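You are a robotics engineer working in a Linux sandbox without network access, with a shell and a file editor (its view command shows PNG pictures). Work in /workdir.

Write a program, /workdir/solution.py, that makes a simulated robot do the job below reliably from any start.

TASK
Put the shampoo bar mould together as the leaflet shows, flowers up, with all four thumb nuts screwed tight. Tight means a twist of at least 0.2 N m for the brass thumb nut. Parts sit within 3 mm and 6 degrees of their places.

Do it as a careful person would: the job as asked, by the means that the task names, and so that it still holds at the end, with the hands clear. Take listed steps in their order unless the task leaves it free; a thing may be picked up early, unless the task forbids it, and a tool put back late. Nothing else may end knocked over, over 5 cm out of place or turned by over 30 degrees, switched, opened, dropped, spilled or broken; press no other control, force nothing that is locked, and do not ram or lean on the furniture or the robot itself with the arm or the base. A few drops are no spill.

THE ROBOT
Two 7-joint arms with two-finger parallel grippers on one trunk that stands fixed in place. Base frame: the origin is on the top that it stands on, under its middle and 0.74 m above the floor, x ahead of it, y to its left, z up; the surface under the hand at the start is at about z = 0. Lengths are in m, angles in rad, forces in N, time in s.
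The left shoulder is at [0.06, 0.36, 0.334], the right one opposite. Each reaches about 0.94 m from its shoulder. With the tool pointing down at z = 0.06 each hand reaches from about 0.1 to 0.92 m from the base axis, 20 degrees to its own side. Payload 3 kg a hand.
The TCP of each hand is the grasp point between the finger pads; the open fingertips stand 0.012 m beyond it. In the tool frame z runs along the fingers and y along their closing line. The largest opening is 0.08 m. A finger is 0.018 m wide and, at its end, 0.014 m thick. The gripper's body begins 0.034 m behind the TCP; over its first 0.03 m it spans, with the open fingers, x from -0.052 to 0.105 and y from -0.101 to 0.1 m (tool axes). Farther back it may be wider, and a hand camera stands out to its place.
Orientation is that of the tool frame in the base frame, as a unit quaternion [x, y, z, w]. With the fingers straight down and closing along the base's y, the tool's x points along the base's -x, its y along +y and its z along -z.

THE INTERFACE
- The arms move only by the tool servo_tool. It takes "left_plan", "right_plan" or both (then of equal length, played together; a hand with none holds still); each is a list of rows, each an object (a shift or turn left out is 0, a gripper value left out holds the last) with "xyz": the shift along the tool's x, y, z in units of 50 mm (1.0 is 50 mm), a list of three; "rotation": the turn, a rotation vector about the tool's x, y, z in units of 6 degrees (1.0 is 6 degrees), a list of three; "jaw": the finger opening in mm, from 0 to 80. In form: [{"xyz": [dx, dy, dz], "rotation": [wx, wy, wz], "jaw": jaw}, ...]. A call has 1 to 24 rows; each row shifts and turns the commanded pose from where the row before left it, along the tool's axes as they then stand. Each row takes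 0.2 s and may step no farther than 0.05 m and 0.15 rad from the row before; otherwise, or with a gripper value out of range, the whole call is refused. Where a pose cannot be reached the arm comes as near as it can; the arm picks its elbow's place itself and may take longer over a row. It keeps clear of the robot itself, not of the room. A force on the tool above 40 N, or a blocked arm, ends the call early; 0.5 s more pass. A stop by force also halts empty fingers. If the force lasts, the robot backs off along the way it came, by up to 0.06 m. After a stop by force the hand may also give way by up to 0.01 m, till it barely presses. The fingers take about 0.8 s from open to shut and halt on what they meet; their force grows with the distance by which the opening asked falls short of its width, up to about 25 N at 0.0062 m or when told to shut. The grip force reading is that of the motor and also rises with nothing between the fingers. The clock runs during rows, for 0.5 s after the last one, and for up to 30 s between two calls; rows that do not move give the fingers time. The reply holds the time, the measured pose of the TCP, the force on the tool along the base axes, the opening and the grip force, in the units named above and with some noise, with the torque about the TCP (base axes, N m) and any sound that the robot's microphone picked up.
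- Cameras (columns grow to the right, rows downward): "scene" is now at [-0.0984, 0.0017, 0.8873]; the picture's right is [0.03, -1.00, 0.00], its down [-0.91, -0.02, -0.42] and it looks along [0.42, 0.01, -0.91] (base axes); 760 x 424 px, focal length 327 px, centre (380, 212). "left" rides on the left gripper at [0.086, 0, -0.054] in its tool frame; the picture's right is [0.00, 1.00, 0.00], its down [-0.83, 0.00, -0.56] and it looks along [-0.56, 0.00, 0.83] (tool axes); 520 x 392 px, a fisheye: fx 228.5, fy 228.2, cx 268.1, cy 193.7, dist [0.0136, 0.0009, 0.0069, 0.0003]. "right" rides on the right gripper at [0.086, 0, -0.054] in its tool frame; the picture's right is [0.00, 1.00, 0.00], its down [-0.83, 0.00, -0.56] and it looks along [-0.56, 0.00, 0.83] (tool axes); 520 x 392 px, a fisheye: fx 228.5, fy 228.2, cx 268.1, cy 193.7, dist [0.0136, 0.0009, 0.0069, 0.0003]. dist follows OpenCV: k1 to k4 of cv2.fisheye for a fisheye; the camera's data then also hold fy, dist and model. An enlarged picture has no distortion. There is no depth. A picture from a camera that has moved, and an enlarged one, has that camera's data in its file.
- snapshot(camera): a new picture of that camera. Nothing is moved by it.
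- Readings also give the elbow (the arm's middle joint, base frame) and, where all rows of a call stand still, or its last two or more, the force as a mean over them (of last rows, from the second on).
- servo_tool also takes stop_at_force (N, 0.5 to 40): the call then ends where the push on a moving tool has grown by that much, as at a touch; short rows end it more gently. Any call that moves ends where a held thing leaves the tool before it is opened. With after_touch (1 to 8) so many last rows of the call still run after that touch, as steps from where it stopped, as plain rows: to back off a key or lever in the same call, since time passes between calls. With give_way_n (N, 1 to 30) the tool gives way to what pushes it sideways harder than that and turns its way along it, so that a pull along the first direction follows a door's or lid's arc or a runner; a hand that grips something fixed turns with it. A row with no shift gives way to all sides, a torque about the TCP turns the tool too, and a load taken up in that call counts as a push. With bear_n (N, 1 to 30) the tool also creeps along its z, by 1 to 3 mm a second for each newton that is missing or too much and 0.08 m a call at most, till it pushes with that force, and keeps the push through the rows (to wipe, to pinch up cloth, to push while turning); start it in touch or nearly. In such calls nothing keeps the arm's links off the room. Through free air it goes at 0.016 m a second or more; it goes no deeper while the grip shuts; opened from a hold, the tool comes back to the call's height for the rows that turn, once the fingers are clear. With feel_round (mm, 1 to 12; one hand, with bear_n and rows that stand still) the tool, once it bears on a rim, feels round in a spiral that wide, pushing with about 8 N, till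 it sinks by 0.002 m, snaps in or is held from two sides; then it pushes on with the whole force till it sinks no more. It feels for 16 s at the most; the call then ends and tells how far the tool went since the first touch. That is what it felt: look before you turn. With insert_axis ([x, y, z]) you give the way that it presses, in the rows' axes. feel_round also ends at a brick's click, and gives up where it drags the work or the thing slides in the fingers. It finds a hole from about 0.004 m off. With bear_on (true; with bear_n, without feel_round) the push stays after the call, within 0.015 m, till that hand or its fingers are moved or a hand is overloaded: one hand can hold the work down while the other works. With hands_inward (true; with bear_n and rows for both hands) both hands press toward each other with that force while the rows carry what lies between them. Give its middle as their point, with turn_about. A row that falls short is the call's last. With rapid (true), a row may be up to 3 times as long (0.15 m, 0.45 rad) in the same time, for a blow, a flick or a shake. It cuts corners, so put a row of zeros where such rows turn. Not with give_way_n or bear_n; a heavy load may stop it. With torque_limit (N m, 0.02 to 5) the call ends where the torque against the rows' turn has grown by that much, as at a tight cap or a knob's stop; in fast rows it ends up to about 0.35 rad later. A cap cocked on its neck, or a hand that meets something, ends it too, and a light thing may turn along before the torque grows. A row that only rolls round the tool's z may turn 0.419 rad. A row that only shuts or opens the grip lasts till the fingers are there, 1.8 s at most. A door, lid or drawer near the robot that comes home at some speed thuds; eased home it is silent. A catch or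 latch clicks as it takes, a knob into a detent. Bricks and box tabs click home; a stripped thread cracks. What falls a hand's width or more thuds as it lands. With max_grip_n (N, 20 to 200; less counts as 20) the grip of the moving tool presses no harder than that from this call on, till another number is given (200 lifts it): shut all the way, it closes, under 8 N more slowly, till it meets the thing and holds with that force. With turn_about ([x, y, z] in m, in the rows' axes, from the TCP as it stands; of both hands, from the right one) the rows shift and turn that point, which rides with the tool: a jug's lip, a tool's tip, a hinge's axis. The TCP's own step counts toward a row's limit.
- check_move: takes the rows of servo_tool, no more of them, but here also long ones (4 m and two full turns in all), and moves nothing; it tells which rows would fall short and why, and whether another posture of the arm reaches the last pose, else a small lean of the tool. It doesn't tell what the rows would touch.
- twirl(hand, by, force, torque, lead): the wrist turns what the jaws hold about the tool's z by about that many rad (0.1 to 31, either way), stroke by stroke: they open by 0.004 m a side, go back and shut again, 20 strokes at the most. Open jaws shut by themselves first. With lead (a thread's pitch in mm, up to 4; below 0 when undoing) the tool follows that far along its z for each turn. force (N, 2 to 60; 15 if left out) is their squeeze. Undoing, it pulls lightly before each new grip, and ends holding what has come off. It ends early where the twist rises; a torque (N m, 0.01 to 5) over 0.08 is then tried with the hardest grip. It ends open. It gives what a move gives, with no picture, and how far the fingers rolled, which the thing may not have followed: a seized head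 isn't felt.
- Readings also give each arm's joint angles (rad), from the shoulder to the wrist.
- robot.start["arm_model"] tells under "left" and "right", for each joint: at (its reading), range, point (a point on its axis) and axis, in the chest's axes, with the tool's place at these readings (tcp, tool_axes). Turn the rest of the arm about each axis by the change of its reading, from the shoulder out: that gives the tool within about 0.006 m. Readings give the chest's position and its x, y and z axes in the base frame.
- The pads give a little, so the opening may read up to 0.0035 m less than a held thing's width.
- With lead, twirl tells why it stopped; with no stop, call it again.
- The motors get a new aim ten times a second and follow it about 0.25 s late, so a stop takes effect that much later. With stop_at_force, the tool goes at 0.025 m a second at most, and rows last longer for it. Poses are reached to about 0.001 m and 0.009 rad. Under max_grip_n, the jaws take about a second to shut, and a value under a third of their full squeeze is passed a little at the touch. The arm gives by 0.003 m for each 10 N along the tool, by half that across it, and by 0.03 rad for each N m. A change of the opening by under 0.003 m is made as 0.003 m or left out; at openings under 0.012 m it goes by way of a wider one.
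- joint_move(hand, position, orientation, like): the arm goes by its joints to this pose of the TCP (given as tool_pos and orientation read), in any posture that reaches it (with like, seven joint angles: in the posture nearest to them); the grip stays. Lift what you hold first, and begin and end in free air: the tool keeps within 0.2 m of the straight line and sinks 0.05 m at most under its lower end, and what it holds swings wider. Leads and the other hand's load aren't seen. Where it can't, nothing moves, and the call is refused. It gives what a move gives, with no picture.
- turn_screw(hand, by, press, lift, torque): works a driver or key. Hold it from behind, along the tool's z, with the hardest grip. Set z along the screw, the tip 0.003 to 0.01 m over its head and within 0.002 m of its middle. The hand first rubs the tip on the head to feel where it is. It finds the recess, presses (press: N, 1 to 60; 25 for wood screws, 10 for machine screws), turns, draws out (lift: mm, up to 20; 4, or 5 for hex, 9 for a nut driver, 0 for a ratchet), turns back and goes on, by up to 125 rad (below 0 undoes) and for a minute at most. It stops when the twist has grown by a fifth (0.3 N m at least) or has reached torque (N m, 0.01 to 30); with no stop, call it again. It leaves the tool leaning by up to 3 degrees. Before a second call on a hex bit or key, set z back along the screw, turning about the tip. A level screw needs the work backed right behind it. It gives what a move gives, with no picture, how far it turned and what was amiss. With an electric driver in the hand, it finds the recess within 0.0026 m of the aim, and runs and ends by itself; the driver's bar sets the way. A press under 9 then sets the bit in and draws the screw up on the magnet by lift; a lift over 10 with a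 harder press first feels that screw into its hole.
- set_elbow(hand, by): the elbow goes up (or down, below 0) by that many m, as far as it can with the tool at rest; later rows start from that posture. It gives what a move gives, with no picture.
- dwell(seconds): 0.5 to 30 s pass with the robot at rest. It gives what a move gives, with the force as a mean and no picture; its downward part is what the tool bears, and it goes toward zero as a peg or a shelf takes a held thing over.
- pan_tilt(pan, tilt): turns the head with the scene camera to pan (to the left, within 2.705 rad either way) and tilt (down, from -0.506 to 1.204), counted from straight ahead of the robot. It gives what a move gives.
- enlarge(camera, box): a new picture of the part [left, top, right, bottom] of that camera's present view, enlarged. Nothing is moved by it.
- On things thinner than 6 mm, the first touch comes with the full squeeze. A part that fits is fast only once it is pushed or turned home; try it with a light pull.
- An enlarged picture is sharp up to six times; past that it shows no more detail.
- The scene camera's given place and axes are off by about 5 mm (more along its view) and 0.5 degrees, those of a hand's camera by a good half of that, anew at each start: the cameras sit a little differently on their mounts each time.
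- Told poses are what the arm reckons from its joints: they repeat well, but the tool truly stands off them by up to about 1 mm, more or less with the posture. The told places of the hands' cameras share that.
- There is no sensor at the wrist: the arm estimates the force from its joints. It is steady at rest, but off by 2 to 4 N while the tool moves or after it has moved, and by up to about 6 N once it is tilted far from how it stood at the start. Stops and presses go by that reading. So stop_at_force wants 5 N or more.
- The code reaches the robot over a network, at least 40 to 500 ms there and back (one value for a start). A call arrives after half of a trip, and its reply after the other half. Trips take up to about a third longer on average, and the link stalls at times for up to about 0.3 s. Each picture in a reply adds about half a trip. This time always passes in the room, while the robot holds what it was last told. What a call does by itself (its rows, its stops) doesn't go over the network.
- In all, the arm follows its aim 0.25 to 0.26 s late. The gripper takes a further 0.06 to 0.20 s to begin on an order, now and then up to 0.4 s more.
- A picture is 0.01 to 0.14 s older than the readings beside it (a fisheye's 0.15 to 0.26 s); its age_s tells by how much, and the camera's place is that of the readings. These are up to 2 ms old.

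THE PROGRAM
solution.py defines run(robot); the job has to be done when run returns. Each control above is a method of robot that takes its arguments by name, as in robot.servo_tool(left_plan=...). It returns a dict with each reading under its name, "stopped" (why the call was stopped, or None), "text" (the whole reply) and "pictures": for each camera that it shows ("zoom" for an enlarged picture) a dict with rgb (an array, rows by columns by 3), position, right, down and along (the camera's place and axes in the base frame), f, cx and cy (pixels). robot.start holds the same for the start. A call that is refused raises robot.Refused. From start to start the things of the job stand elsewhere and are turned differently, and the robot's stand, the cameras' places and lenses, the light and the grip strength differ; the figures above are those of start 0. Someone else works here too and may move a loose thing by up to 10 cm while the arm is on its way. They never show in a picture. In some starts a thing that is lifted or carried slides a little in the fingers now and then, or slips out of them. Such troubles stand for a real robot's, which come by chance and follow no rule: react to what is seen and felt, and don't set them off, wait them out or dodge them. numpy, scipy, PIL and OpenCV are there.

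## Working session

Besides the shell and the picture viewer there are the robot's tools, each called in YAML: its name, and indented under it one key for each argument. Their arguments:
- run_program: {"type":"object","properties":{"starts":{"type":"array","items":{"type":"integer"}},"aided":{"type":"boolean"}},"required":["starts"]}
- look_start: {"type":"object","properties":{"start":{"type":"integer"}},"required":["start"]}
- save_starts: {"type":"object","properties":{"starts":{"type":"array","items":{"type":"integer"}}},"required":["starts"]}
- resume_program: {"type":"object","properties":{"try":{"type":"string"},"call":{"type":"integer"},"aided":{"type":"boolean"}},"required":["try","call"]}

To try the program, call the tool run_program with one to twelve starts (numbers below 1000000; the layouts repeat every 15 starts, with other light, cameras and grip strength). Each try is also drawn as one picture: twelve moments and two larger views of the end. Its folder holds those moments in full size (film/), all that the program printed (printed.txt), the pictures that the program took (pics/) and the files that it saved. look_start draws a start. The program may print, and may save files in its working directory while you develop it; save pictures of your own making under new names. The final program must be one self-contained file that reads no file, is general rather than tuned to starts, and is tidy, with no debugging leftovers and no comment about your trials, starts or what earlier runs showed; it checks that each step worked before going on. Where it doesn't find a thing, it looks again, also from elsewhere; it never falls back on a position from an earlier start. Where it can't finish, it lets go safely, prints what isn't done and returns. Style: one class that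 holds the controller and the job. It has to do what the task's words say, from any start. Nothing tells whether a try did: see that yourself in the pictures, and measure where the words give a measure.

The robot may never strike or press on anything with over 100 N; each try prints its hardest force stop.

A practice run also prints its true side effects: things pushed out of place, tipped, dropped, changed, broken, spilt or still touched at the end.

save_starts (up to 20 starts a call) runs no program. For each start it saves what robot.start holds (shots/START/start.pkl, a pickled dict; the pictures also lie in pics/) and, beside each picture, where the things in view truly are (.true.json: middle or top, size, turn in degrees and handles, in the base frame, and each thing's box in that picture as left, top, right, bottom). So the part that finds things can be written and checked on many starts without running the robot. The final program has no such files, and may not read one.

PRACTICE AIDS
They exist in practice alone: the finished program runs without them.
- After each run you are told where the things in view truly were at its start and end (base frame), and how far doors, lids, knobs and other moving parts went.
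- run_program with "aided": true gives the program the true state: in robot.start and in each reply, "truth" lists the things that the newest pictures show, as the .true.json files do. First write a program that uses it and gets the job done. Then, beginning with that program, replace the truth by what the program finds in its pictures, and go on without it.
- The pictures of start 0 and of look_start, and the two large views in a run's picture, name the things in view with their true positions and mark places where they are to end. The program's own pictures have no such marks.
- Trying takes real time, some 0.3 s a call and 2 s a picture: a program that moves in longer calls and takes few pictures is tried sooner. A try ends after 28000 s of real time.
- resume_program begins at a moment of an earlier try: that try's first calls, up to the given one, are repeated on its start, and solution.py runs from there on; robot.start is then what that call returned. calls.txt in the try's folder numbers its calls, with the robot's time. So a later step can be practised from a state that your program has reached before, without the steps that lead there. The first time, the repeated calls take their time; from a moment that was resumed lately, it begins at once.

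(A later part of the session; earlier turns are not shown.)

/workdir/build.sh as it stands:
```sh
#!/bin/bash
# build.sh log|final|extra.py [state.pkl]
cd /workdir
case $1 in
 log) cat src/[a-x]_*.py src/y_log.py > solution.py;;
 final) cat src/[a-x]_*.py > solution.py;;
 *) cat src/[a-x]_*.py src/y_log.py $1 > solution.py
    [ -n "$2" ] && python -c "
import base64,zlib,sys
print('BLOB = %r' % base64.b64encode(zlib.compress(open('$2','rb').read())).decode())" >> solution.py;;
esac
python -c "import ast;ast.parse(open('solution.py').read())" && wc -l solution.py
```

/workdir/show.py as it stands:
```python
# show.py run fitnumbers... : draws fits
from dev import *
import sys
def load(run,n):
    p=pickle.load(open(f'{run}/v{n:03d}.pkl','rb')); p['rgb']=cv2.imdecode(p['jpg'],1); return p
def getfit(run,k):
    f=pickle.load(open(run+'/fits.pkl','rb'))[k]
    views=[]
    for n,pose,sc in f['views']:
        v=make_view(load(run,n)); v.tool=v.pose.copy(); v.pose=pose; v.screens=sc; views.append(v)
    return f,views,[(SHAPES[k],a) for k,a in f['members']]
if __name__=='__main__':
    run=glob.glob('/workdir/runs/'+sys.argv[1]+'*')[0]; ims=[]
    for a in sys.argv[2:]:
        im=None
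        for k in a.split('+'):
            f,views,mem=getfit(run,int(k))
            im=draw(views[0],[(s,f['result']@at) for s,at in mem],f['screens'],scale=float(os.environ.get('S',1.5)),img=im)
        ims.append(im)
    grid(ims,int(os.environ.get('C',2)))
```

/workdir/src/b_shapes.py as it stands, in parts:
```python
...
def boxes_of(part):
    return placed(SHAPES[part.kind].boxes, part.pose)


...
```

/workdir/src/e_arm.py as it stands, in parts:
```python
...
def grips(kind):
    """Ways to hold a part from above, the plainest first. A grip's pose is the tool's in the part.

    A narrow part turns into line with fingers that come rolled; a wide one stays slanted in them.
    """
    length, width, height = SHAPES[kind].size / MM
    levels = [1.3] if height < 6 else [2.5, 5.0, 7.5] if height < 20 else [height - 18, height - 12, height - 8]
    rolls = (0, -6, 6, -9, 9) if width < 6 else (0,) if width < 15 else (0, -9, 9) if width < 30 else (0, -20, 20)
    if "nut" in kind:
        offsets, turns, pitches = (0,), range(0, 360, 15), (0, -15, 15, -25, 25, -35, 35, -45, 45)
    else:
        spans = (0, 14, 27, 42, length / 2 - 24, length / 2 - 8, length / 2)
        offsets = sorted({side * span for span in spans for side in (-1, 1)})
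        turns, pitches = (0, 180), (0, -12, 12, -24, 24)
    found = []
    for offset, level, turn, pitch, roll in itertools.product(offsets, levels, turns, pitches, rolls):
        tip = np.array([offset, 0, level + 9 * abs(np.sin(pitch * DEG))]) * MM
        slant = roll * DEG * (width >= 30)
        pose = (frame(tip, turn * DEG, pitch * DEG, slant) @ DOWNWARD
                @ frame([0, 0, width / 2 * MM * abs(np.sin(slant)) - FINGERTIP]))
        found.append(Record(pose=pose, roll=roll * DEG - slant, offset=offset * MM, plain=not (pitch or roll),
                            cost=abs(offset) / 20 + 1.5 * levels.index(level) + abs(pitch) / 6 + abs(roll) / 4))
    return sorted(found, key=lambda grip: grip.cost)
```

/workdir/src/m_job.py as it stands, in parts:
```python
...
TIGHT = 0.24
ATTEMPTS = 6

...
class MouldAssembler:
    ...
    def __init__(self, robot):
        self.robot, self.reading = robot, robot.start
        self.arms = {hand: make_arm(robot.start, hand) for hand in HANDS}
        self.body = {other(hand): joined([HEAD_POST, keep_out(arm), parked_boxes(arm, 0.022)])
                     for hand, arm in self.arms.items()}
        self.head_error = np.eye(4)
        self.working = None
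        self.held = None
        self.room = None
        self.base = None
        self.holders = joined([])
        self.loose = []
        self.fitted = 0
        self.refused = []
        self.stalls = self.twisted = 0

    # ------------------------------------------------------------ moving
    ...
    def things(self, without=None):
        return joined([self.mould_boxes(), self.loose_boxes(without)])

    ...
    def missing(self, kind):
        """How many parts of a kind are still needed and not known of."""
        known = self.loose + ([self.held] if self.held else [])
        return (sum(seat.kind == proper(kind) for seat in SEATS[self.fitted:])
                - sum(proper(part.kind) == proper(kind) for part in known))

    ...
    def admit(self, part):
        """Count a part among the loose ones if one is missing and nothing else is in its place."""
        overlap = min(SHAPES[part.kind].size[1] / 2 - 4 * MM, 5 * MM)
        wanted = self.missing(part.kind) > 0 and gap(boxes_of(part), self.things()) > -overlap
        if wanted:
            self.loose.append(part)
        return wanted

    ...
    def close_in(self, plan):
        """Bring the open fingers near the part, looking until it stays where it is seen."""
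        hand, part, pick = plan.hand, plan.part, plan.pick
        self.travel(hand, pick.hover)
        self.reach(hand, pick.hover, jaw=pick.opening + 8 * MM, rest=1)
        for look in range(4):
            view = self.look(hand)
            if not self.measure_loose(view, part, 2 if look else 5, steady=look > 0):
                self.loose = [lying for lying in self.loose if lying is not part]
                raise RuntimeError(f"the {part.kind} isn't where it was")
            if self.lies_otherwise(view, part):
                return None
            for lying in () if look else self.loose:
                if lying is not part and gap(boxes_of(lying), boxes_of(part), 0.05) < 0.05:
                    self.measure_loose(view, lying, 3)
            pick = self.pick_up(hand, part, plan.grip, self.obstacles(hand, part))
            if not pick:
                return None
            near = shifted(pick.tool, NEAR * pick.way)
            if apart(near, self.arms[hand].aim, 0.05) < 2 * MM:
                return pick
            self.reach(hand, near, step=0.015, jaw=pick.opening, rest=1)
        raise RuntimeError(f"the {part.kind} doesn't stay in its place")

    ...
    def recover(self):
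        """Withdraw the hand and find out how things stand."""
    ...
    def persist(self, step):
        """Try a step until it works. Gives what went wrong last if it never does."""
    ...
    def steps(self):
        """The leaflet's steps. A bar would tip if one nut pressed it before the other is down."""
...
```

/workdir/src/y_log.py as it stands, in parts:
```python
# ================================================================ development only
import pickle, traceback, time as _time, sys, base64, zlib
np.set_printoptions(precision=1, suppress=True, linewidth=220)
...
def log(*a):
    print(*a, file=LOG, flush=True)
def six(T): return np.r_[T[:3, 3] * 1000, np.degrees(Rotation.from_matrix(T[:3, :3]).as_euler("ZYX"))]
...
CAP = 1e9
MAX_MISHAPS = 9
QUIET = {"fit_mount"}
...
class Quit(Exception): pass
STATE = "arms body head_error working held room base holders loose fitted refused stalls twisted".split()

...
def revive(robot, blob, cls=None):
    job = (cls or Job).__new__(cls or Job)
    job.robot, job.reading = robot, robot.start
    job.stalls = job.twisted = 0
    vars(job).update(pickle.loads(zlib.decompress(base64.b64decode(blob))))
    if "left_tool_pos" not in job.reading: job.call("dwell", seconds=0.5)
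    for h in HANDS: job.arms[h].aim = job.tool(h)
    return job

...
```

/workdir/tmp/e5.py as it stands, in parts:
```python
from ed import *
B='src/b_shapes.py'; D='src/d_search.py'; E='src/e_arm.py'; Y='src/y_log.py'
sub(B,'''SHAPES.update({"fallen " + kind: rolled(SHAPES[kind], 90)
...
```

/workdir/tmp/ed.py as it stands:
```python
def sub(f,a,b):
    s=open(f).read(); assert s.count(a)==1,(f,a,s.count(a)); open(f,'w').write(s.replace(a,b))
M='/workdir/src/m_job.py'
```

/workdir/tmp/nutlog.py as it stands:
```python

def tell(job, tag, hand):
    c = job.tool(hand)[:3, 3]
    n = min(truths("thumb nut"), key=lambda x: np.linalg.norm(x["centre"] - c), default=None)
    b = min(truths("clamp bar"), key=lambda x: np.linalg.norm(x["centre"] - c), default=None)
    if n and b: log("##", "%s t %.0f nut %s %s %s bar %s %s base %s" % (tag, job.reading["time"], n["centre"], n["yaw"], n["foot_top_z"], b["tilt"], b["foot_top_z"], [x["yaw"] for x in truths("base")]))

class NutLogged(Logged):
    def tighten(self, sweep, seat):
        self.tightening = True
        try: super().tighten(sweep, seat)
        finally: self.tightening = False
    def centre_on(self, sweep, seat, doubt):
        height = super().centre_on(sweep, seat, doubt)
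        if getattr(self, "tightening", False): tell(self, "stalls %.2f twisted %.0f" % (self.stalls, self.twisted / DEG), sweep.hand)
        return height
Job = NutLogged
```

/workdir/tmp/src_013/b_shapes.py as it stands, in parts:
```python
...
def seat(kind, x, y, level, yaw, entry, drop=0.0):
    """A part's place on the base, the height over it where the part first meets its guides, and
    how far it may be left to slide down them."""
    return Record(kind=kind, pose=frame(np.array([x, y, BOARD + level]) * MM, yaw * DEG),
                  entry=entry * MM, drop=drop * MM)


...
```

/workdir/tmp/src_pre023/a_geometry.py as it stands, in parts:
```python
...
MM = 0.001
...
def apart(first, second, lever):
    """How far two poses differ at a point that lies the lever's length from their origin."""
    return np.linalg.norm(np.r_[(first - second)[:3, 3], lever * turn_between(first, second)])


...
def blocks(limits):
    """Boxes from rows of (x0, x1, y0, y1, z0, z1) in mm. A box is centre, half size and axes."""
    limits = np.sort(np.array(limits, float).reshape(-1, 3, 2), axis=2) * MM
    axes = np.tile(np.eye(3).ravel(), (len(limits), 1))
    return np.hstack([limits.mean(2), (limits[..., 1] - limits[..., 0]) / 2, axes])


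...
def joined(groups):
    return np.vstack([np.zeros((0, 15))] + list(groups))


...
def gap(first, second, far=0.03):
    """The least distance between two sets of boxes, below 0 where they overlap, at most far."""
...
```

```bash
cd /workdir && export PYTHONPATH=$PYTHONPATH:.:tmp OMP_NUM_THREADS=1 && python - <<'E'
from ed import *
sub('src/e_arm.py','levels = [1.3] if height < 6','levels = [1.3, 2.5] if height < 6')
E
./build.sh log; time python tmp/t1.py | tail -13 | head -1; ls runs/022_start161/*.pkl | grep state; grep -n "DONE\|MISHAP\|SURVEY" runs/022_start161/log.txt | tail -12; sed -n 376,396p runs/022_start161/calls.txt | cut -c1-150
```

```text
2031 solution.py
right False [ 0.   -2.06  8.15  0.    0.   20.  ] [ 277.36  309.43   14.95 -179.88   -0.03  -22.6 ] [ 434.41 -229.28   22.84 -179.84   -0.03   -2.6 ] 9.928365991214482
runs/022_start161/state027.pkl
runs/022_start161/state059.pkl
runs/022_start161/state123.pkl
runs/022_start161/state146.pkl
runs/022_start161/state168.pkl
runs/022_start161/state189.pkl
runs/022_start161/state210.pkl
runs/022_start161/state231.pkl
runs/022_start161/state256.pkl
runs/022_start161/state281.pkl
runs/022_start161/state318.pkl
runs/022_start161/state343.pkl
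runs/022_start161/state364.pkl
runs/022_start161/state378.pkl
runs/022_start161/state448.pkl
752:SURVEY missing []
798:MISHAP the thumb nut isn't seen in the hand [([0.213, 0.219, 0.113], -140.0, 170), ([0.192, -0.1, 0.007], 158.0, 0), ([0.19, 0.062, 0.095], -45.0, 1), ([0.2, -0.165, 0.007], 92.0, 0)]
804:SURVEY missing []
811:MISHAP the thumb nut isn't seen in the hand [([0.211, 0.218, 0.205], -140.0, 170), ([0.192, -0.1, 0.007], 158.0, 0), ([0.19, 0.062, 0.095], -45.0, 1), ([0.2, -0.165, 0.007], 92.0, 0)]
816:SURVEY missing []
819:MISHAP no thumb nut is found that can be taken [([0.538, -0.386, 0.592], 116.0, 150), ([0.192, -0.1, 0.007], 158.0, 0), ([0.19, 0.062, 0.095], -45.0, 1), ([0.2, -0.165, 0.007], 92.0, 0)]
823:SURVEY missing []
826:MISHAP no thumb nut is found that can be taken [([0.538, -0.386, 0.592], 116.0, 150), ([0.192, -0.1, 0.007], 158.0, 0), ([0.19, 0.062, 0.095], -45.0, 1), ([0.2, -0.165, 0.007], 92.0, 0)]
830:SURVEY missing []
833:MISHAP no thumb nut is found that can be taken [([0.538, -0.386, 0.592], 116.0, 150), ([0.192, -0.1, 0.007], 158.0, 0), ([0.19, 0.062, 0.095], -45.0, 1), ([0.2, -0.165, 0.007], 92.0, 0)]
834:DONE fill thumb nut fitted 12 call 448 t 602 real 301 s
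835:DONE clear_away  fitted 12 call 448 t 602 real 0 s
376 533.9 s snapshot
377 535.0 s servo_tool
378 536.1 s servo_tool
379 537.8 s servo_tool
380 541.0 s joint_move
381 544.4 s joint_move
382 545.9 s servo_tool
383 546.0 s snapshot
384 547.5 s servo_tool
385 547.5 s snapshot
386 549.2 s servo_tool
387 550.4 s servo_tool
388 551.7 s servo_tool
389 552.9 s servo_tool
390 554.0 s servo_tool
391 555.2 s servo_tool
392 558.0 s joint_move
393 558.0 s snapshot
394 558.1 s enlarge
395 558.2 s enlarge
396 558.3 s enlarge
real	0m13.223s
user	0m13.054s
sys	0m0.196s
```

```bash
cd /workdir && cat tmp/nutlog.py > tmp/x8.py && cat >> tmp/x8.py <<'E'
MAX_MISHAPS = 4
def main(robot):
    job = revive(robot, BLOB)
    def work():
        c = np.array([0.213, 0.219])
        job.held, job.working = None, "right"
        log("LOOSE", [(p.kind, six(p.pose)) for p in job.loose])
        job.holders = joined([blocks([(900, 901, 0, 1, 0, 1)])])
        job.loose = []
        job.recover()
        for name, step in job.steps()[14:17]:
            trouble = job.persist(step)
            print(name, trouble)
            if trouble: break
    return job, work
E
./build.sh tmp/x8.py runs/022_start161/state378.pkl; sed -n 735,760p runs/022_start161/log.txt | grep -v "fit#" | cut -c1-200
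```

```text
2064 solution.py
  384 547.5s servo r [299.7 -27.9  47.6  89.8   0.2   0.1] w 40.0 F [-0.5  1.3 -0.3] T [-0.17, -0.11, -0.05]  
  386 549.2s servo r [300.1 -28.1  22.7  89.8   0.1   0.1] w 40.0 F [2.2 2.2 0.1] T [-0.25, 0.32, -0.03] {'stop_at_force': 8} 
  387 550.4s servo r [300.  -28.   22.9  89.8   0.2   0.1] w 24.3 F [ 1.4  0.8 -1. ] T [-0.15, 0.2, -0.09]  
  388 551.7s servo r [300.2 -27.9  37.9  89.8   0.2   0.1] w 24.3 F [ 1.1  2.  -1.6] T [-0.25, 0.17, -0.1] {'stop_at_force': 15} 
  389 552.9s servo r [299.6 -28.4  82.9  89.8   0.    0. ] w 0.0 F [ 0.8  2.2 -0.7] T [-0.21, 0.07, -0.14]  STOP stopped in row 2 (right hand): the held thing left the tool; the commanded pose is now 
MISHAP the hand was held up on its way [([0.299, -0.027, 0.015], -128.0, 0), ([0.192, -0.1, 0.007], 158.0, 0), ([0.19, 0.063, 0.095], -45.0, 1), ([0.2, -0.165, 0.007], 92.0, 0)]
  390 554.0s servo r [299.6 -28.3  82.8  89.8   0.    0. ] w 5.9 F [ 0.8  2.2 -0.8] T [-0.21, 0.07, -0.13]  
  391 555.2s servo r [300.  -28.5 210.6  89.8  -0.1  -0.1] w 5.9 F [0.1 1.2 0. ] T [-0.3, 0.1, -0.07]  
  392 558.0s joint r [ 533.7 -387.   598.9    2.5    4.3    8.9] w 5.9 F [1.6 2.7 0.2] T [-0.41, 0.12, -0.04]  
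SURVEY missing []
      thumb nut [ 201.4 -166.3    0.    -0.    -0.     0. ] truth-est [-1.4  1.3 -0. ] yaw -88.0 tilt 0
      thumb nut [ 193.4 -101.4    0.     0.    -0.    -0. ] truth-est [-1.4  1.4 -0. ] yaw -22.0 tilt 0
      thumb nut [267.4  -6.9   8.2   0.    0.   -0. ] truth-est [ 0.6  0.9 -0.2] yaw 50.0 tilt 180
TAKE thumb nut [267.4  -6.9   8.2   0.    0.   -0. ] right grip [  0.    0.   14.5 105.    0.    0. ] roll 0 cost 2.2 open 40/40 drop 0.0 goal [212.1 214.3  86.2  -7.9  -0.6   0.3]
  398 563.3s joint r [267.3  -7.1 209.9 104.8   0.2   0. ] w 5.9 F [ 1.5  1.4 -0.3] T [-0.15, 0.18, 0.0]  
  399 564.9s servo r [267.2  -6.9  83.  104.8   0.2   0. ] w 48.3 F [ 0.3  1.8 -1.1] T [-0.34, -0.03, -0.04]  
  401 566.4s servo r [270.8 -10.9  48.6 104.8   0.2   0. ] w 40.5 F [ 0.8  1.6 -0.3] T [-0.24, 0.19, 0.04]  
```

resume_program:
  try: "022_start161"
  call: 392
  aided: true

```text
start 161: the program ran to its end; ended at 849 s after 169 calls; force stops 0; side effects: none; picture: runs/025_start161/film.png
truly, at the start (base frame, m): mould base middle [0.301, 0.125, 0.053], turned -8.0 degrees; flower plate middle [0.438, -0.074, 0.013], turned 0.0 degrees; short wall middle [0.38, 0.369, 0.034], turned 0.0 degrees; long wall middle [0.379, 0.277, 0.031], turned 0.0 degrees; short divider middle [0.437, -0.209, 0.026], turned 0.0 degrees; clamp bar middle [0.468, 0.502, 0.014], turned 161.0 degrees; flower plate middle [0.437, -0.152, 0.013], turned 0.0 degrees; short wall middle [0.38, 0.415, 0.034], turned 0.0 degrees; long wall middle [0.379, 0.323, 0.031], turned 0.0 degrees; short divider middle [0.437, -0.256, 0.026], turned 0.0 degrees; clamp bar middle [0.317, -0.153, 0.014], turned -90.0 degrees; long divider middle [0.503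, 0.106, 0.031], turned -90.0 degrees; brass thumb nut middle [0.299, -0.027, 0.015], turned -128.0 degrees; brass thumb nut middle [0.192, -0.1, 0.007], turned 158.0 degrees; brass thumb nut middle [0.28, -0.164, 0.015], turned -96.0 degrees; brass thumb nut middle [0.2, -0.165, 0.007], turned 92.0 degrees
truly, at the end (base frame, m): mould base middle [0.298, 0.126, 0.053], turned -10.0 degrees; flower plate middle [0.294, 0.1, 0.033], turned 170.0 degrees; short wall middle [0.215, 0.141, 0.048], turned -100.0 degrees; long wall middle [0.289, 0.069, 0.051], turned -10.0 degrees; short divider middle [0.273, 0.131, 0.055], turned 80.0 degrees; clamp bar middle [0.2, 0.143, 0.079], turned -100.0 degrees; flower plate middle [0.303, 0.153, 0.033], turned -10.0 degrees; short wall middle [0.382, 0.112, 0.05], turned 80.0 degrees; long wall middle [0.309, 0.183, 0.052], turned -10.0 degrees; short divider middle [0.326, 0.122, 0.056], turned -100.0 degrees; clamp bar middle [0.396, 0.108, 0.082], turned -100.0 degrees; long divider middle [0.299, 0.127, 0.051], turned 170.0 degrees; brass thumb nut middle [0.212, 0.218, 0.093], turned 168.0 degrees; brass thumb nut middle [0.192, -0.1, 0.007], turned 158.0 degrees; brass thumb nut middle [0.186, 0.068, 0.091], turned 162.0 degrees; brass thumb nut middle [0.2, -0.165, 0.007], turned 92.0 degrees
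solution.py:1069: UserWarning: Gimbal lock detected. Setting third angle to zero since it is not possible to uniquely determine all angles.
  reply = self.call("joint_move", hand=hand, position=pose[:3, 3].tolist(),
solution.py:1021: UserWarning: Gimbal lock detected. Setting third angle to zero since it is not possible to uniquely determine all angles.
  reply = self.call("servo_tool", **{hand + "_plan": rows}, **options)
fit a thumb nut None
tighten a thumb nut None
tighten a thumb nut None
fitted 13 calls 169 views 38 time 849.2
```

```bash
cd /workdir && grep -v "fit#" runs/025_start161/log.txt | cut -c1-210 | sed -n 1,62p; grep "##" runs/025_start161/log.txt
```

```text
LOOSE [('thumb nut', array([ 201.4, -166.3,    0. ,   -0. ,   -0. ,    0. ])), ('thumb nut', array([ 193.4, -101.3,    0. ,    0. ,   -0. ,   -0. ])), ('thumb nut', array([298.8, -27. ,   8.2,   0. ,  -0. ,   0
SURVEY missing []
      thumb nut [ 201.3 -166.3    0.    -0.    -0.     0. ] truth-est [-1.3  1.3 -0. ] yaw -88.0 tilt 0
      thumb nut [ 193.4 -101.3    0.     0.    -0.    -0. ] truth-est [-1.4  1.3 -0. ] yaw -22.0 tilt 0
      thumb nut [267.3  -6.9   8.2   0.    0.   -0. ] truth-est [ 0.7  0.9 -0.2] yaw 50.0 tilt 180
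TAKE thumb nut [267.3  -6.9   8.2   0.    0.   -0. ] right grip [  0.    0.   14.5 105.    0.    0. ] roll 0 cost 2.2 open 40/40 drop 0.0 goal [212.1 214.2  86.3  -7.9  -0.6   0.3]
  6 563.6s joint r [267.4  -7.1 210.3 105.2  -0.1  -0.2] w 5.9 F [ 0.9  1.7 -0.5] T [-0.22, -0.01, -0.02]  
  7 565.1s servo r [267.7  -6.9  82.9 105.1  -0.    0.2] w 48.3 F [-0.2  2.   0. ] T [-0.24, 0.07, -0.02]  
LIE fallen thumb nut [268.5  -7.    8.3 180.   -0.1  -0.1] truth-est [-0.5  1.1 -0.3] yaw 50.0 tilt 180
TAKE fallen thumb nut [268.5  -7.    8.3 180.   -0.1  -0.1] right grip [   0.     0.    14.5 -105.     0.     0. ] to hand over
  9 567.2s servo r [267.8  -7.4 210.2 105.   -0.3   0. ] w 48.3 F [0.9 1.5 0.3] T [-0.26, 0.13, -0.06]  
  10 568.6s joint r [268.9  -7.1 209.9  74.9  -0.2   0. ] w 48.3 F [0.7 1.5 0. ] T [-0.24, 0.19, -0.08]  
  11 570.2s servo r [268.8  -8.1  83.1  75.1  -0.2   0. ] w 48.3 F [0.4 1.6 0. ] T [-0.23, 0.07, 0.07]  
  13 572.0s servo r [268.2  -7.5  47.8  75.1  -0.2   0. ] w 40.5 F [0.8 1.9 0.1] T [-0.35, 0.21, 0.05]  
  15 573.8s servo r [268.3  -7.6  22.8  75.1  -0.2   0. ] w 40.5 F [1.2 0.8 0. ] T [-0.21, 0.12, 0.05] {'stop_at_force': 8} 
  16 574.7s servo r [268.4  -7.5  22.9  75.1  -0.1  -0.1] w 24.8 F [1.6 1.  0.1] T [-0.21, 0.12, 0.06]  
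  17 576.0s servo r [267.9  -8.2  37.8  75.1  -0.2   0. ] w 24.8 F [ 1.   1.8 -1.8] T [-0.23, 0.2, -0.27] {'stop_at_force': 15} 
  18 577.0s servo r [268.6  -8.7  82.6  75.1   0.    0. ] w 24.8 F [-0.1  1.8 -1.1] T [-0.34, 0.14, -0.19]  
HANDOVER fallen thumb nut right
  19 578.2s servo r [268.2  -7.6 209.8  75.1  -0.2   0. ] w 24.8 F [ 0.2  1.4 -1. ] T [-0.33, 0.23, -0.18]  
  20 582.1s joint r [420.8   0.3 320.4 -89.8  90.    0. ] w 24.8 F [-0.9  0.6 -2.3] T [0.11, 0.14, -0.19] {'unlike': [0.1, 0.0, -0.1, -0.0, -0.01, -0.01, -0.0]} 
  22 585.2s joint l [420.3 135.1 319.8  -0.2  -0.1 -90.2] w 34.3 F [-1.1  0.1 -1.2] T [-0.29, 0.05, -0.24]  
  23 586.6s servo l [419.9  61.  319.8   0.2  -0.1 -90.2] w 40.2 F [-0.2  1.3 -1.5] T [-0.17, 0.17, -0.41]  
  24 589.5s servo l [420.2  16.3 320.1   0.2  -0.1 -90.2] w 40.2 F [-3.   1.1  0.9] T [0.02, 0.23, -0.02] {'stop_at_force': 8} 
  25 590.7s servo l [420.3  16.5 319.4   0.2  -0.1 -90.2] w 24.6 F [-3.2  1.1  0.5] T [-0.14, 0.31, 0.07]  
  26 591.6s servo r [420.5   0.2 320.2 -89.8  90.    0. ] w 38.9 F [-0.9  1.3 -1.3] T [0.09, 0.09, -0.18]  
  27 593.2s servo r [ 420.2 -120.2  320.1  -90.    90.     0. ] w 38.9 F [-0.4  0.5 -2.3] T [0.0, 0.36, -0.19]  
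  28 596.1s joint r [ 533.7 -387.4  598.4    2.4    4.5    8.8] w 38.9 F [ 1.1  1.9 -0.1] T [-0.3, 0.25, 0.03]  
HANDED thumb nut [ 0.   0.  14.5 15.   0.   0. ]
  29 601.6s joint l [288.4 -53.2 209.6  14.8  -0.1  -0.2] w 24.6 F [ 0.   1.9 -0.3] T [-0.39, 0.12, -0.08]  
  30 603.2s servo l [288.5 -53.6  63.3  14.8   0.   -0.1] w 24.6 F [-1.7  0.4 -0.4] T [-0.1, -0.1, 0.04]  
  32 604.3s servo l [289.  -53.6  35.   14.9  -0.5  -0.1] w 24.6 F [-1.4  0.2 -0.7] T [-0.03, -0.1, -0.11]  
  33 605.6s servo l [289.  -53.3  23.4  14.8  -0.5  -0.1] w 24.6 F [-2.2  0.8 -0.6] T [-0.13, -0.24, -0.15] {'stop_at_force': 6} 
  34 606.6s servo l [289.  -53.3  23.3  14.8  -0.5  -0.1] w 39.7 F [-2.2  0.8 -0.6] T [-0.13, -0.25, -0.16]  
  35 607.9s servo l [289.1 -53.3  83.4  14.8  -0.5  -0.1] w 39.7 F [-0.9  1.3 -0.5] T [-0.14, -0.17, -0.1]  
TAKE thumb nut [288.3 -53.7   8.2  -0.1   0.    0. ] right grip [   0.     0.    14.5 -165.     0.     0. ] roll 0 cost 2.0 open 40/40 drop 0.0 goal [212.1 214.2  86.3 -97.9   0.3   0.6]
  36 610.3s servo l [289.2 -52.8 210.6  14.9  -0.5  -0.1] w 39.7 F [ 0.5  0.8 -0.7] T [-0.13, 0.06, 0.02]  
  37 612.9s joint l [533.5 387.9 599.2  -2.4   4.6  -8.8] w 39.7 F [ 1.3  1.9 -0.8] T [-0.19, 0.34, -0.03]  
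  38 616.9s joint r [ 288.2  -53.5  210.1 -164.9    0.    -0.1] w 38.9 F [ 1.7  1.1 -1.8] T [-0.14, 0.22, 0.08]  
  39 618.5s servo r [ 289.2  -53.9   82.3 -164.9    0.    -0.1] w 47.8 F [ 1.6  2.2 -0.7] T [-0.24, 0.16, 0.18]  
  41 620.0s servo r [ 290.   -53.8   47.4 -164.9    0.    -0.1] w 39.7 F [1.1 1.5 0.3] T [-0.16, 0.13, 0.14]  
  43 622.0s servo r [ 290.7  -53.4   22.9 -164.9    0.    -0.1] w 39.7 F [ 1.1  1.7 -0.1] T [-0.24, 0.24, -0.04] {'stop_at_force': 8} 
  44 622.9s servo r [ 290.6  -53.4   22.9 -164.9    0.    -0.1] w 24.6 F [ 1.   1.6 -0.1] T [-0.25, 0.24, -0.04]  
  45 624.2s servo r [ 290.6  -53.4   37.9 -164.9    0.    -0.1] w 24.6 F [ 1.7  0.9 -1.8] T [-0.17, 0.24, -0.13] {'stop_at_force': 15} 
  46 625.2s servo r [ 290.1  -53.7   82.8 -164.9    0.    -0.1] w 24.6 F [ 0.7  1.9 -2.3] T [-0.22, -0.03, -0.13]  
  47 626.3s servo r [ 290.   -53.6  210.  -164.9    0.    -0.1] w 24.6 F [ 1.2  3.1 -2.7] T [-0.32, 0.22, -0.17]  
  48 629.9s joint r [211.4 214.3 209.5  97.1  -0.2  -0.9] w 24.6 F [ 2.1  1.8 -1.2] T [-0.23, 0.22, -0.11]  
  50 631.8s servo r [212.9 213.7 119.3  97.1  -0.7   0.2] w 24.6 F [ 0.9 -0.3 -1. ] T [-0.13, 0.31, -0.02]  
  52 632.9s servo r [212.9 213.7 117.   97.   -0.7  -0.3] w 24.6 F [ 0.6  0.9 -1. ] T [-0.28, 0.23, 0.0]  
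  53 635.1s servo r [212.6 213.8 107.   97.   -0.7  -0.3] w 24.3 F [0.6 0.9 1. ] T [-0.14, 0.21, 0.15] {'stop_at_force': 8} STOP stopped in row 9 (right hand): the force on the tool changed by as much as was as
  55 636.4s servo r [212.6 213.7 106.9  97.   -0.7  -0.3] w 40.2 F [1.1 1.2 0.4] T [-0.13, 0.19, 0.13]  
  56 637.8s servo r [212.4 214.3 167.1  97.   -0.7  -0.3] w 40.2 F [ 0.3  1.6 -1.6] T [-0.35, 0.04, -0.01]  
    proud 4.1
DONE fill thumb nut fitted 13 call 57 t 638 real 298 s
  58 638.9s servo r [212.7 214.  209.8  97.   -0.5  -0.2] w 40.2 F [ 1.2  1.  -0.5] T [-0.12, 0.28, -0.08]  
  59 641.9s joint r [ 213.   214.9  210.  -168.4    0.1    0. ] w 40.2 F [ 1.9  1.8 -0.7] T [-0.3, 0.28, -0.05]  
  60 643.0s servo r [ 213.2  214.   135.9 -168.4    0.1    0.1] w 34.3 F [ 0.7 -0.1 -0.1] T [0.02, 0.1, -0.01]  
    proud 6.4
  62 646.4s servo r [ 213.6  214.2  101.4 -168.4    0.1    0.1] w 34.3 F [ 2.3  0.5 -0.2] T [-0.04, 0.26, -0.07] {'stop_at_force': 10} 
    proud 6.1
  64 648.2s servo r [ 213.5  214.3  100.5 -168.4    0.1    0. ] w 34.3 F [ 1.2  0.7 -0.2] T [-0.02, 0.17, -0.07] {'stop_at_force': 10} 
  65 652.0s servo r [ 213.3  214.4  101.1 -168.2    0.     0. ] w 33.8 F [ 0.6  0.9 -1.3] T [-0.32, 0.07, 0.06]  
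## stalls 1.00 twisted 122 t 724 nut [0.212, 0.215, 0.094] 60.0 [0.087, 0.101] bar 1 [0.072, 0.087] base [-8.0]
## stalls 0.00 twisted 241 t 731 nut [0.212, 0.215, 0.093] -59.0 [0.086, 0.101] bar 1 [0.072, 0.087] base [-8.0]
## stalls 0.00 twisted 362 t 740 nut [0.212, 0.215, 0.093] -178.0 [0.086, 0.1] bar 1 [0.074, 0.088] base [-8.0]
## stalls 1.00 twisted 475 t 747 nut [0.211, 0.215, 0.093] 174.0 [0.086, 0.1] bar 1 [0.074, 0.088] base [-8.0]
## stalls 2.00 twisted 578 t 754 nut [0.211, 0.215, 0.093] 176.0 [0.086, 0.1] bar 1 [0.074, 0.088] base [-8.0]
## stalls 3.00 twisted 691 t 762 nut [0.212, 0.216, 0.093] 171.0 [0.086, 0.1] bar 1 [0.074, 0.088] base [-8.0]
## stalls 4.00 twisted 792 t 769 nut [0.211, 0.216, 0.093] 169.0 [0.086, 0.1] bar 1 [0.074, 0.088] base [-8.0]
## stalls 0.00 twisted 238 t 805 nut [0.189, 0.066, 0.093] -53.0 [0.086, 0.1] bar 1 [0.074, 0.086] base [-9.0]
## stalls 0.00 twisted 476 t 818 nut [0.188, 0.067, 0.092] 72.0 [0.085, 0.099] bar 1 [0.073, 0.087] base [-9.0]
## stalls 0.00 twisted 715 t 828 nut [0.187, 0.067, 0.091] -158.0 [0.084, 0.099] bar 1 [0.072, 0.087] base [-9.0]
## stalls 1.00 twisted 829 t 835 nut [0.187, 0.067, 0.091] 162.0 [0.084, 0.099] bar 1 [0.072, 0.087] base [-9.0]
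## stalls 2.00 twisted 927 t 842 nut [0.187, 0.067, 0.091] 162.0 [0.084, 0.099] bar 1 [0.072, 0.087] base [-10.0]
## stalls 3.00 twisted 1026 t 848 nut [0.186, 0.068, 0.091] 162.0 [0.084, 0.099] bar 1 [0.072, 0.087] base [-10.0]
```

View /workdir/runs/025_start161/film.png

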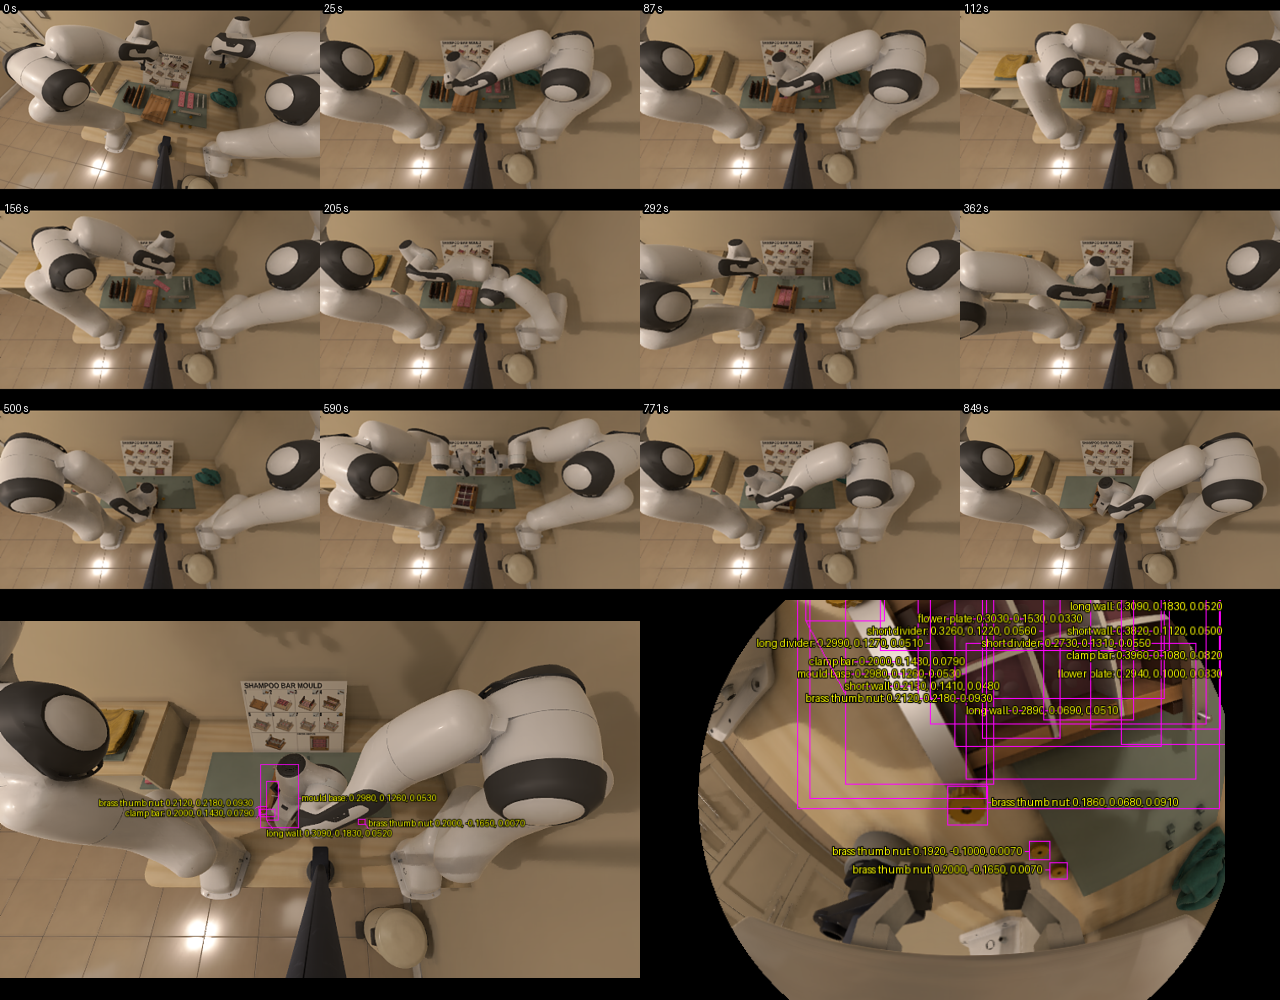

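```bash
cd /workdir && export PYTHONPATH=$PYTHONPATH:.:tmp OMP_NUM_THREADS=1 && python - <<'E'
from ed import *
sub(M,'''        self.refused = []
        self.stalls''','''        self.refused = []
        self.mistaken = []
        self.stalls''')
sub(M,'''        wanted = self.missing(part.kind) > 0 and gap(boxes_of(part), self.things()) > -overlap
''','''        wanted = (self.missing(part.kind) > 0 and gap(boxes_of(part), self.things()) > -overlap
                  and not any(kind == part.kind and apart(pose, part.pose, 0.02) < 6 * MM
                              for kind, pose in self.mistaken))
''')
sub(M,'''                self.loose = [lying for lying in self.loose if lying is not part]
                raise RuntimeError(f"the {part.kind} isn't where it was")
''','''                self.loose = [lying for lying in self.loose if lying is not part]
                self.mistaken.append((part.kind, part.pose))
                raise RuntimeError(f"the {part.kind} isn't where it was")
''')
sub(M,'''        self.refused = []
        raise RuntimeError(f"no {seat.kind} is found''','''        self.refused, self.mistaken = [], []
        raise RuntimeError(f"no {seat.kind} is found''')
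sub(M,'ATTEMPTS = 6','ATTEMPTS = 8')
sub('src/y_log.py','refused stalls','refused mistaken stalls')
sub('src/y_log.py','    job.stalls = job.twisted = 0\n','    job.stalls = job.twisted = 0\n    job.mistaken = []\n')
sub('src/y_log.py','import pickle, traceback,','import warnings; warnings.filterwarnings("ignore", "Gimbal")\nimport pickle, traceback,')
sub('src/y_log.py','MAX_MISHAPS = 9','MAX_MISHAPS = 12')
E
cat tmp/slips.py | head -30; python tmp/slips.py 2>&1 | tail -40 | cut -c1-220; cat tmp/surv.py | head -40
```

```text
import glob,re,pickle,os
for run in sorted(glob.glob('runs/0*')):
    if not os.path.exists(run+'/log.txt'): continue
    L=open(run+'/log.txt').read().split('\n'); kind=None
    for i,l in enumerate(L):
        if l.startswith('TAKE'): kind=l[5:].split(' [')[0]
        if 'left the tool' in l and 'STOP' in l:
            m=re.match(r'\s+(\d+) \S+ (\w+) \w \[([^\]]*)\]',l)
            if not m: continue
            pos=[float(x) for x in m.group(3).split()][:3]
            v=next((re.search(r' v(\d+)',x).group(1) for x in L[i:] if x.strip().startswith('fit#') and re.search(r' v(\d+)',x)),None)
            tr=None
            if v and os.path.exists(f'{run}/v{int(v):03d}.pkl'):
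                t=pickle.load(open(f'{run}/v{int(v):03d}.pkl','rb')).get('truth') or []
                tr=[([round(c*1000) for c in x['centre']],x['tilt']) for x in t if kind and kind in x['name']]
            print(run[5:],m.group(1),m.group(2),kind,[round(p) for p in pos],tr)
013_start13 44 servo flower plate [428, -148, 41] None
018_start124 69 servo flower plate [514, -162, 85] [([317, 70, 33], 0), ([478, -158, 13], 0)]
018_start126 60 joint flower plate [388, -4, 242] [([284, 98, 33], 0), ([465, -6, 13], 0)]
019_start135 64 joint flower plate [366, 42, 232] [([301, 78, 33], 0), ([395, 47, 38], 14)]
019_start144 207 servo long divider [487, 124, 118] [([493, 113, 31], 0)]
019_start149 38 joint flower plate [357, 72, 211] [([359, 64, 33], 0), ([428, -148, 13], 0)]
019_start149 83 servo flower plate [329, 106, 62] [([359, 64, 33], 0), ([329, 106, 40], 7)]
022_start150 167 joint long wall [363, 272, 211] [([293, 48, 51], 0), ([367, 311, 14], 90)]
022_start156 253 servo clamp bar [308, -190, 85] [([436, 521, 10], 25), ([310, -163, 14], 0)]
022_start157 37 servo flower plate [429, -71, 208] [([428, -70, 13], 0), ([428, -148, 13], 0)]
022_start157 77 joint flower plate [397, -81, 235] [([282, 74, 33], 0), ([393, -72, 13], 0)]
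022_start157 159 servo long wall [370, 326, 207] [([368, 280, 31], 0), ([370, 325, 31], 0)]
022_start157 804 servo thumb nut [317, 51, 100] [([195, 293, 91], 1), ([136, 153, 90], 1), ([379, 216, 95], 1), ([321, 76, 94], 1)]
022_start159 58 servo flower plate [428, -145, 85] [([317, 89, 33], 0), ([428, -150, 13], 0)]
022_start159 567 servo thumb nut [140, -193, 210] [([213, 188, 93], 0), ([63, -120, 7], 0), ([183, -289, 7], 0), ([216, 36, 93], 0)]
022_start160 504 servo thumb nut [238, 210, 83] [([256, -91, 94], 0), ([411, 107, 93], 0), ([238, 210, 15], 0), ([259, 109, 93], 0)]
022_start161 96 joint flower plate [425, -37, 228] [([297, 99, 33], 0), ([432, -12, 13], 0)]
022_start161 290 servo clamp bar [486, 495, 41] [([470, 501, 14], 0), ([317, -153, 14], 0)]
022_start161 389 servo thumb nut [300, -28, 83] [([268, -6, 15], 180), ([192, -100, 7], 0), ([190, 63, 95], 1), ([200, -165, 7], 0)]
023_start150 14 servo fallen long wall [394, 310, 82] []
import sys
from show import *
old=len(sys.argv)>1 and sys.argv[1]=='old'
if old:
    exec(''.join(open(f).read() for f in sorted(glob.glob('/workdir/tmp/src_019/[a-x]_*.py'))))
C=pickle.load(open('tmp/colours.pkl','rb'))
NAMES = {"mould base": "base", "brass thumb nut": "thumb nut"}
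st=pickle.load(open('shots/0/start.pkl','rb'))
for run in sorted(C):
    if '014_' not in run: continue
    job=MouldAssembler(Record(start=st)); T=time.time()
    views=[make_view(load(run,k)) for k in range(2,6)]
    for v in views: v.pose=inverse(C[run]['G'])@v.pose
    s=make_sight(views); job.room=find_room(s)
    job.find_base(s); job.find_parts(s); truth=C[run]['truth']
    out=[]
    for p in job.loose:
        c=apply(p.pose,SHAPES[p.kind].middle)
        t=min((t for t in truth if NAMES.get(t['name'],t['name'])==p.kind),key=lambda t:np.linalg.norm(c-t['centre']))
        e=(t['centre']-c)*1000
        if np.linalg.norm(e)>2 or abs(tilt_of(p.pose)/DEG-t['tilt'])>3: out.append('%s %s tilt %.0f/%.0f at %s'%(p.kind,e.round(1),tilt_of(p.pose)/DEG,t['tilt'],(c[:2]*1000).round()))
    print(run[-3:],'missing',[k for k in KINDS if job.missing(k)],out,'%.1fs'%(time.time()-T),flush=True)
```

```bash
cd /workdir && export PYTHONPATH=$PYTHONPATH:.:tmp OMP_NUM_THREADS=1 && sed -i 's/job.find_parts(s);/job.find_parts(s,KINDS);/' tmp/surv.py && ./build.sh log && nproc && (timeout 500 python tmp/surv.py | cut -c1-200 > tmp/o1.txt &  (for n in 106 109 112 115 118 5; do timeout 200 python plantest.py $n; done 2>&1 | cut -c1-160 > tmp/o2.txt); wait; cat tmp/o1.txt; tail -40 tmp/o2.txt)
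```

```text
2037 solution.py
1
106 missing ['thumb nut'] [] 11.4s
107 missing [] [] 8.5s
108 missing [] [] 8.2s
109 missing [] ['thumb nut [ 2.5  0.4 -0.7] tilt 25/38 at [ 196. -169.]'] 8.5s
111 missing ['clamp bar'] ['flower plate [ 1.7 -6.3  0.1] tilt 1/0 at [ 426. -142.]', 'flower plate [ 1.7 -4.9  0.2] tilt 1/0 at [426. -65.]', 'thumb nut [-1.9 -8.1 -0. ] tilt 0/0 at [ 249. -315.]', '
112 missing [] ['thumb nut [-0.2  1.7  2. ] tilt 0/16 at [ 311. -301.]', 'clamp bar [-1.2 -1.1  1.8] tilt 0/0 at [459. 510.]'] 8.3s
113 missing ['thumb nut'] ['flower plate [-0.1  2.3 -0.1] tilt 0/0 at [ 428. -250.]', 'flower plate [-0.1  2.  -0. ] tilt 0/0 at [ 428. -172.]', 'thumb nut [ 0.   2.5 -0.2] tilt 0/0 at [ 219. -242.]',
114 missing [] [] 7.6s
115 missing [] ['thumb nut [-0.8  1.9  2. ] tilt 0/16 at [ 259. -401.]'] 7.7s
116 missing [] [] 8.0s
117 missing [] ['thumb nut [-0.8 -0.1 -2. ] tilt 27/16 at [ 200. -254.]'] 8.2s
119 missing [] ['thumb nut [-0.7  0.4 -1.8] tilt 25/15 at [ 199. -152.]'] 9.0s
Traceback (most recent call last):
  File "/workdir/plantest.py", line 16, in <module>
    job.find_base(s); job.find_parts(s); truth=C[run]['truth']
                      ~~~~~~~~~~~~~~^^^
TypeError: MouldAssembler.find_parts() missing 1 required positional argument: 'kinds'
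Traceback (most recent call last):
  File "/workdir/plantest.py", line 16, in <module>
    job.find_base(s); job.find_parts(s); truth=C[run]['truth']
                      ~~~~~~~~~~~~~~^^^
TypeError: MouldAssembler.find_parts() missing 1 required positional argument: 'kinds'
Traceback (most recent call last):
  File "/workdir/plantest.py", line 16, in <module>
    job.find_base(s); job.find_parts(s); truth=C[run]['truth']
                      ~~~~~~~~~~~~~~^^^
TypeError: MouldAssembler.find_parts() missing 1 required positional argument: 'kinds'
Traceback (most recent call last):
  File "/workdir/plantest.py", line 16, in <module>
    job.find_base(s); job.find_parts(s); truth=C[run]['truth']
                      ~~~~~~~~~~~~~~^^^
TypeError: MouldAssembler.find_parts() missing 1 required positional argument: 'kinds'
Traceback (most recent call last):
  File "/workdir/plantest.py", line 19, in <module>
    truth=json.load(open(f'shots/{n}/pics/000_scene.true.json'))['things']
                    ~~~~^^^^^^^^^^^^^^^^^^^^^^^^^^^^^^^^^^^^^^^
FileNotFoundError: [Errno 2] No such file or directory: 'shots/118/pics/000_scene.true.json'
Traceback (most recent call last):
  File "/workdir/plantest.py", line 39, in <module>
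    out.append('%s%s%s%s%s:%.1f'%(tag,plan.hand[0],'o%.0f'%(g.offset/MM) if g.offset else '','p%.0f'%(g.pitch/DEG) if g.pitch else '','r%.0f'%(g.roll/DEG) if g.
                                                                                                                      ^^^^^^^
AttributeError: 'types.SimpleNamespace' object has no attribute 'pitch'
```

```bash
cd /workdir && export PYTHONPATH=$PYTHONPATH:.:tmp OMP_NUM_THREADS=1 && sed -i "s/job.find_parts(s);/job.find_parts(s,KINDS);/; s/'p%.0f'%(g.pitch\/DEG) if g.pitch else ''/'' if g.plain else 'p'/" plantest.py && timeout 500 python plantest.py 106 109 112 115 5 13 2>&1 | cut -c1-330
```

```text
106 missing ['thumb nut'] err 0.8 11.0s
106 r:4.2 l:12.3 lo14:2.9 lo14p:5.1 lo14:2.7 ro14:2.5 rpr9:5.0 ro27:3.6 ro-27:2.9 l:3.7 lo-14p:5.8 l:0.1 Tl10 l:1.3 Tl10 l:2.6 Tl10 r:5.0 Tr5 18.5s worst 3.7
109 missing [] err 2.6 8.3s
109 lo14:7.1 lo-42:10.7 l:3.0 lo14:2.8 l:1.9 l:0.3 lo-14pr-6:8.3 lo-27:2.6 lo27:2.6 l:2.5 lo27:4.0 l:0.0 Tl10 STAGE[ 199. -169.]->[358. 271.]lp:4.4 l:0.5 Tl10 STAGE[  58. -233.]->[358. 271.]rp:17.3 r:0.0 Tr10 STAGE[71. 43.]->[358. 271.]lp:9.9 l:0.6 Tl10 15.3s worst 2.0
112 missing [] err 2.6 7.9s
112 l:4.2 l:10.9 l:2.1 l:0.3 l:2.1 ro14:2.2 ro14pr9:5.4 ro27:3.6 ro-27:2.8 l:4.0 l:2.2 l:0.4 Tl10 r:5.5 Tr10 l:2.5 Tl10 l:5.8 Tl10 14.6s worst 3.4
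115 missing [] err 2.9 7.5s
115 ro14:5.2 l:11.8 l:1.9 l:1.2 l:1.8 lo-27:1.5 lpr-6:6.5 lo-27:2.5 lo-27:3.0 l:2.2 l:2.2 l:2.5 Tl10 l:4.1 Tl10 STAGE[ 268. -156.]->[238. 210.]rpr-9:14.4 r:1.5 Tr10 STAGE[ 259. -401.]->[238. 210.]rpr9:10.0 r:1.3 Tr10 14.0s worst 2.4
5 r:4.7 l:11.9 l:2.1 lo14:1.0 l:1.9 lo-27:1.9 lpr-9:5.5 lo-27:2.5 lo-27:2.5 l:2.4 l:2.2 STAGE[ 246. -110.]->[437. 221.]lp:4.3 r:1.5 Tr10 l:2.6 Tl10 l:2.3 Tl10 STAGE[ 119. -213.]->[437. 221.]lp:6.9 l:0.2 Tl10 15.6s worst 2.4
13 ro14:4.9 l:12.1 r:3.3 l:2.9 l:1.9 l:0.3 lpr-6:8.1 lo-27:2.7 lo-27:2.5 lp:7.5 l:3.0 r:2.6 Tr10 STAGE[ 244. -106.]->[397. 271.]l:1.9 r:2.1 Tr10 l:1.6 Tl10 l:4.1 Tl10 24.1s worst 4.7
```

```bash
cd /workdir && rm -rf tmp/src_026 && cp -r src tmp/src_026 && ./build.sh tmp/nutlog.py && df -h /workdir | tail -1
```

```text
2054 solution.py
/dev/vda        252G  4.7G   77G   6% /
```

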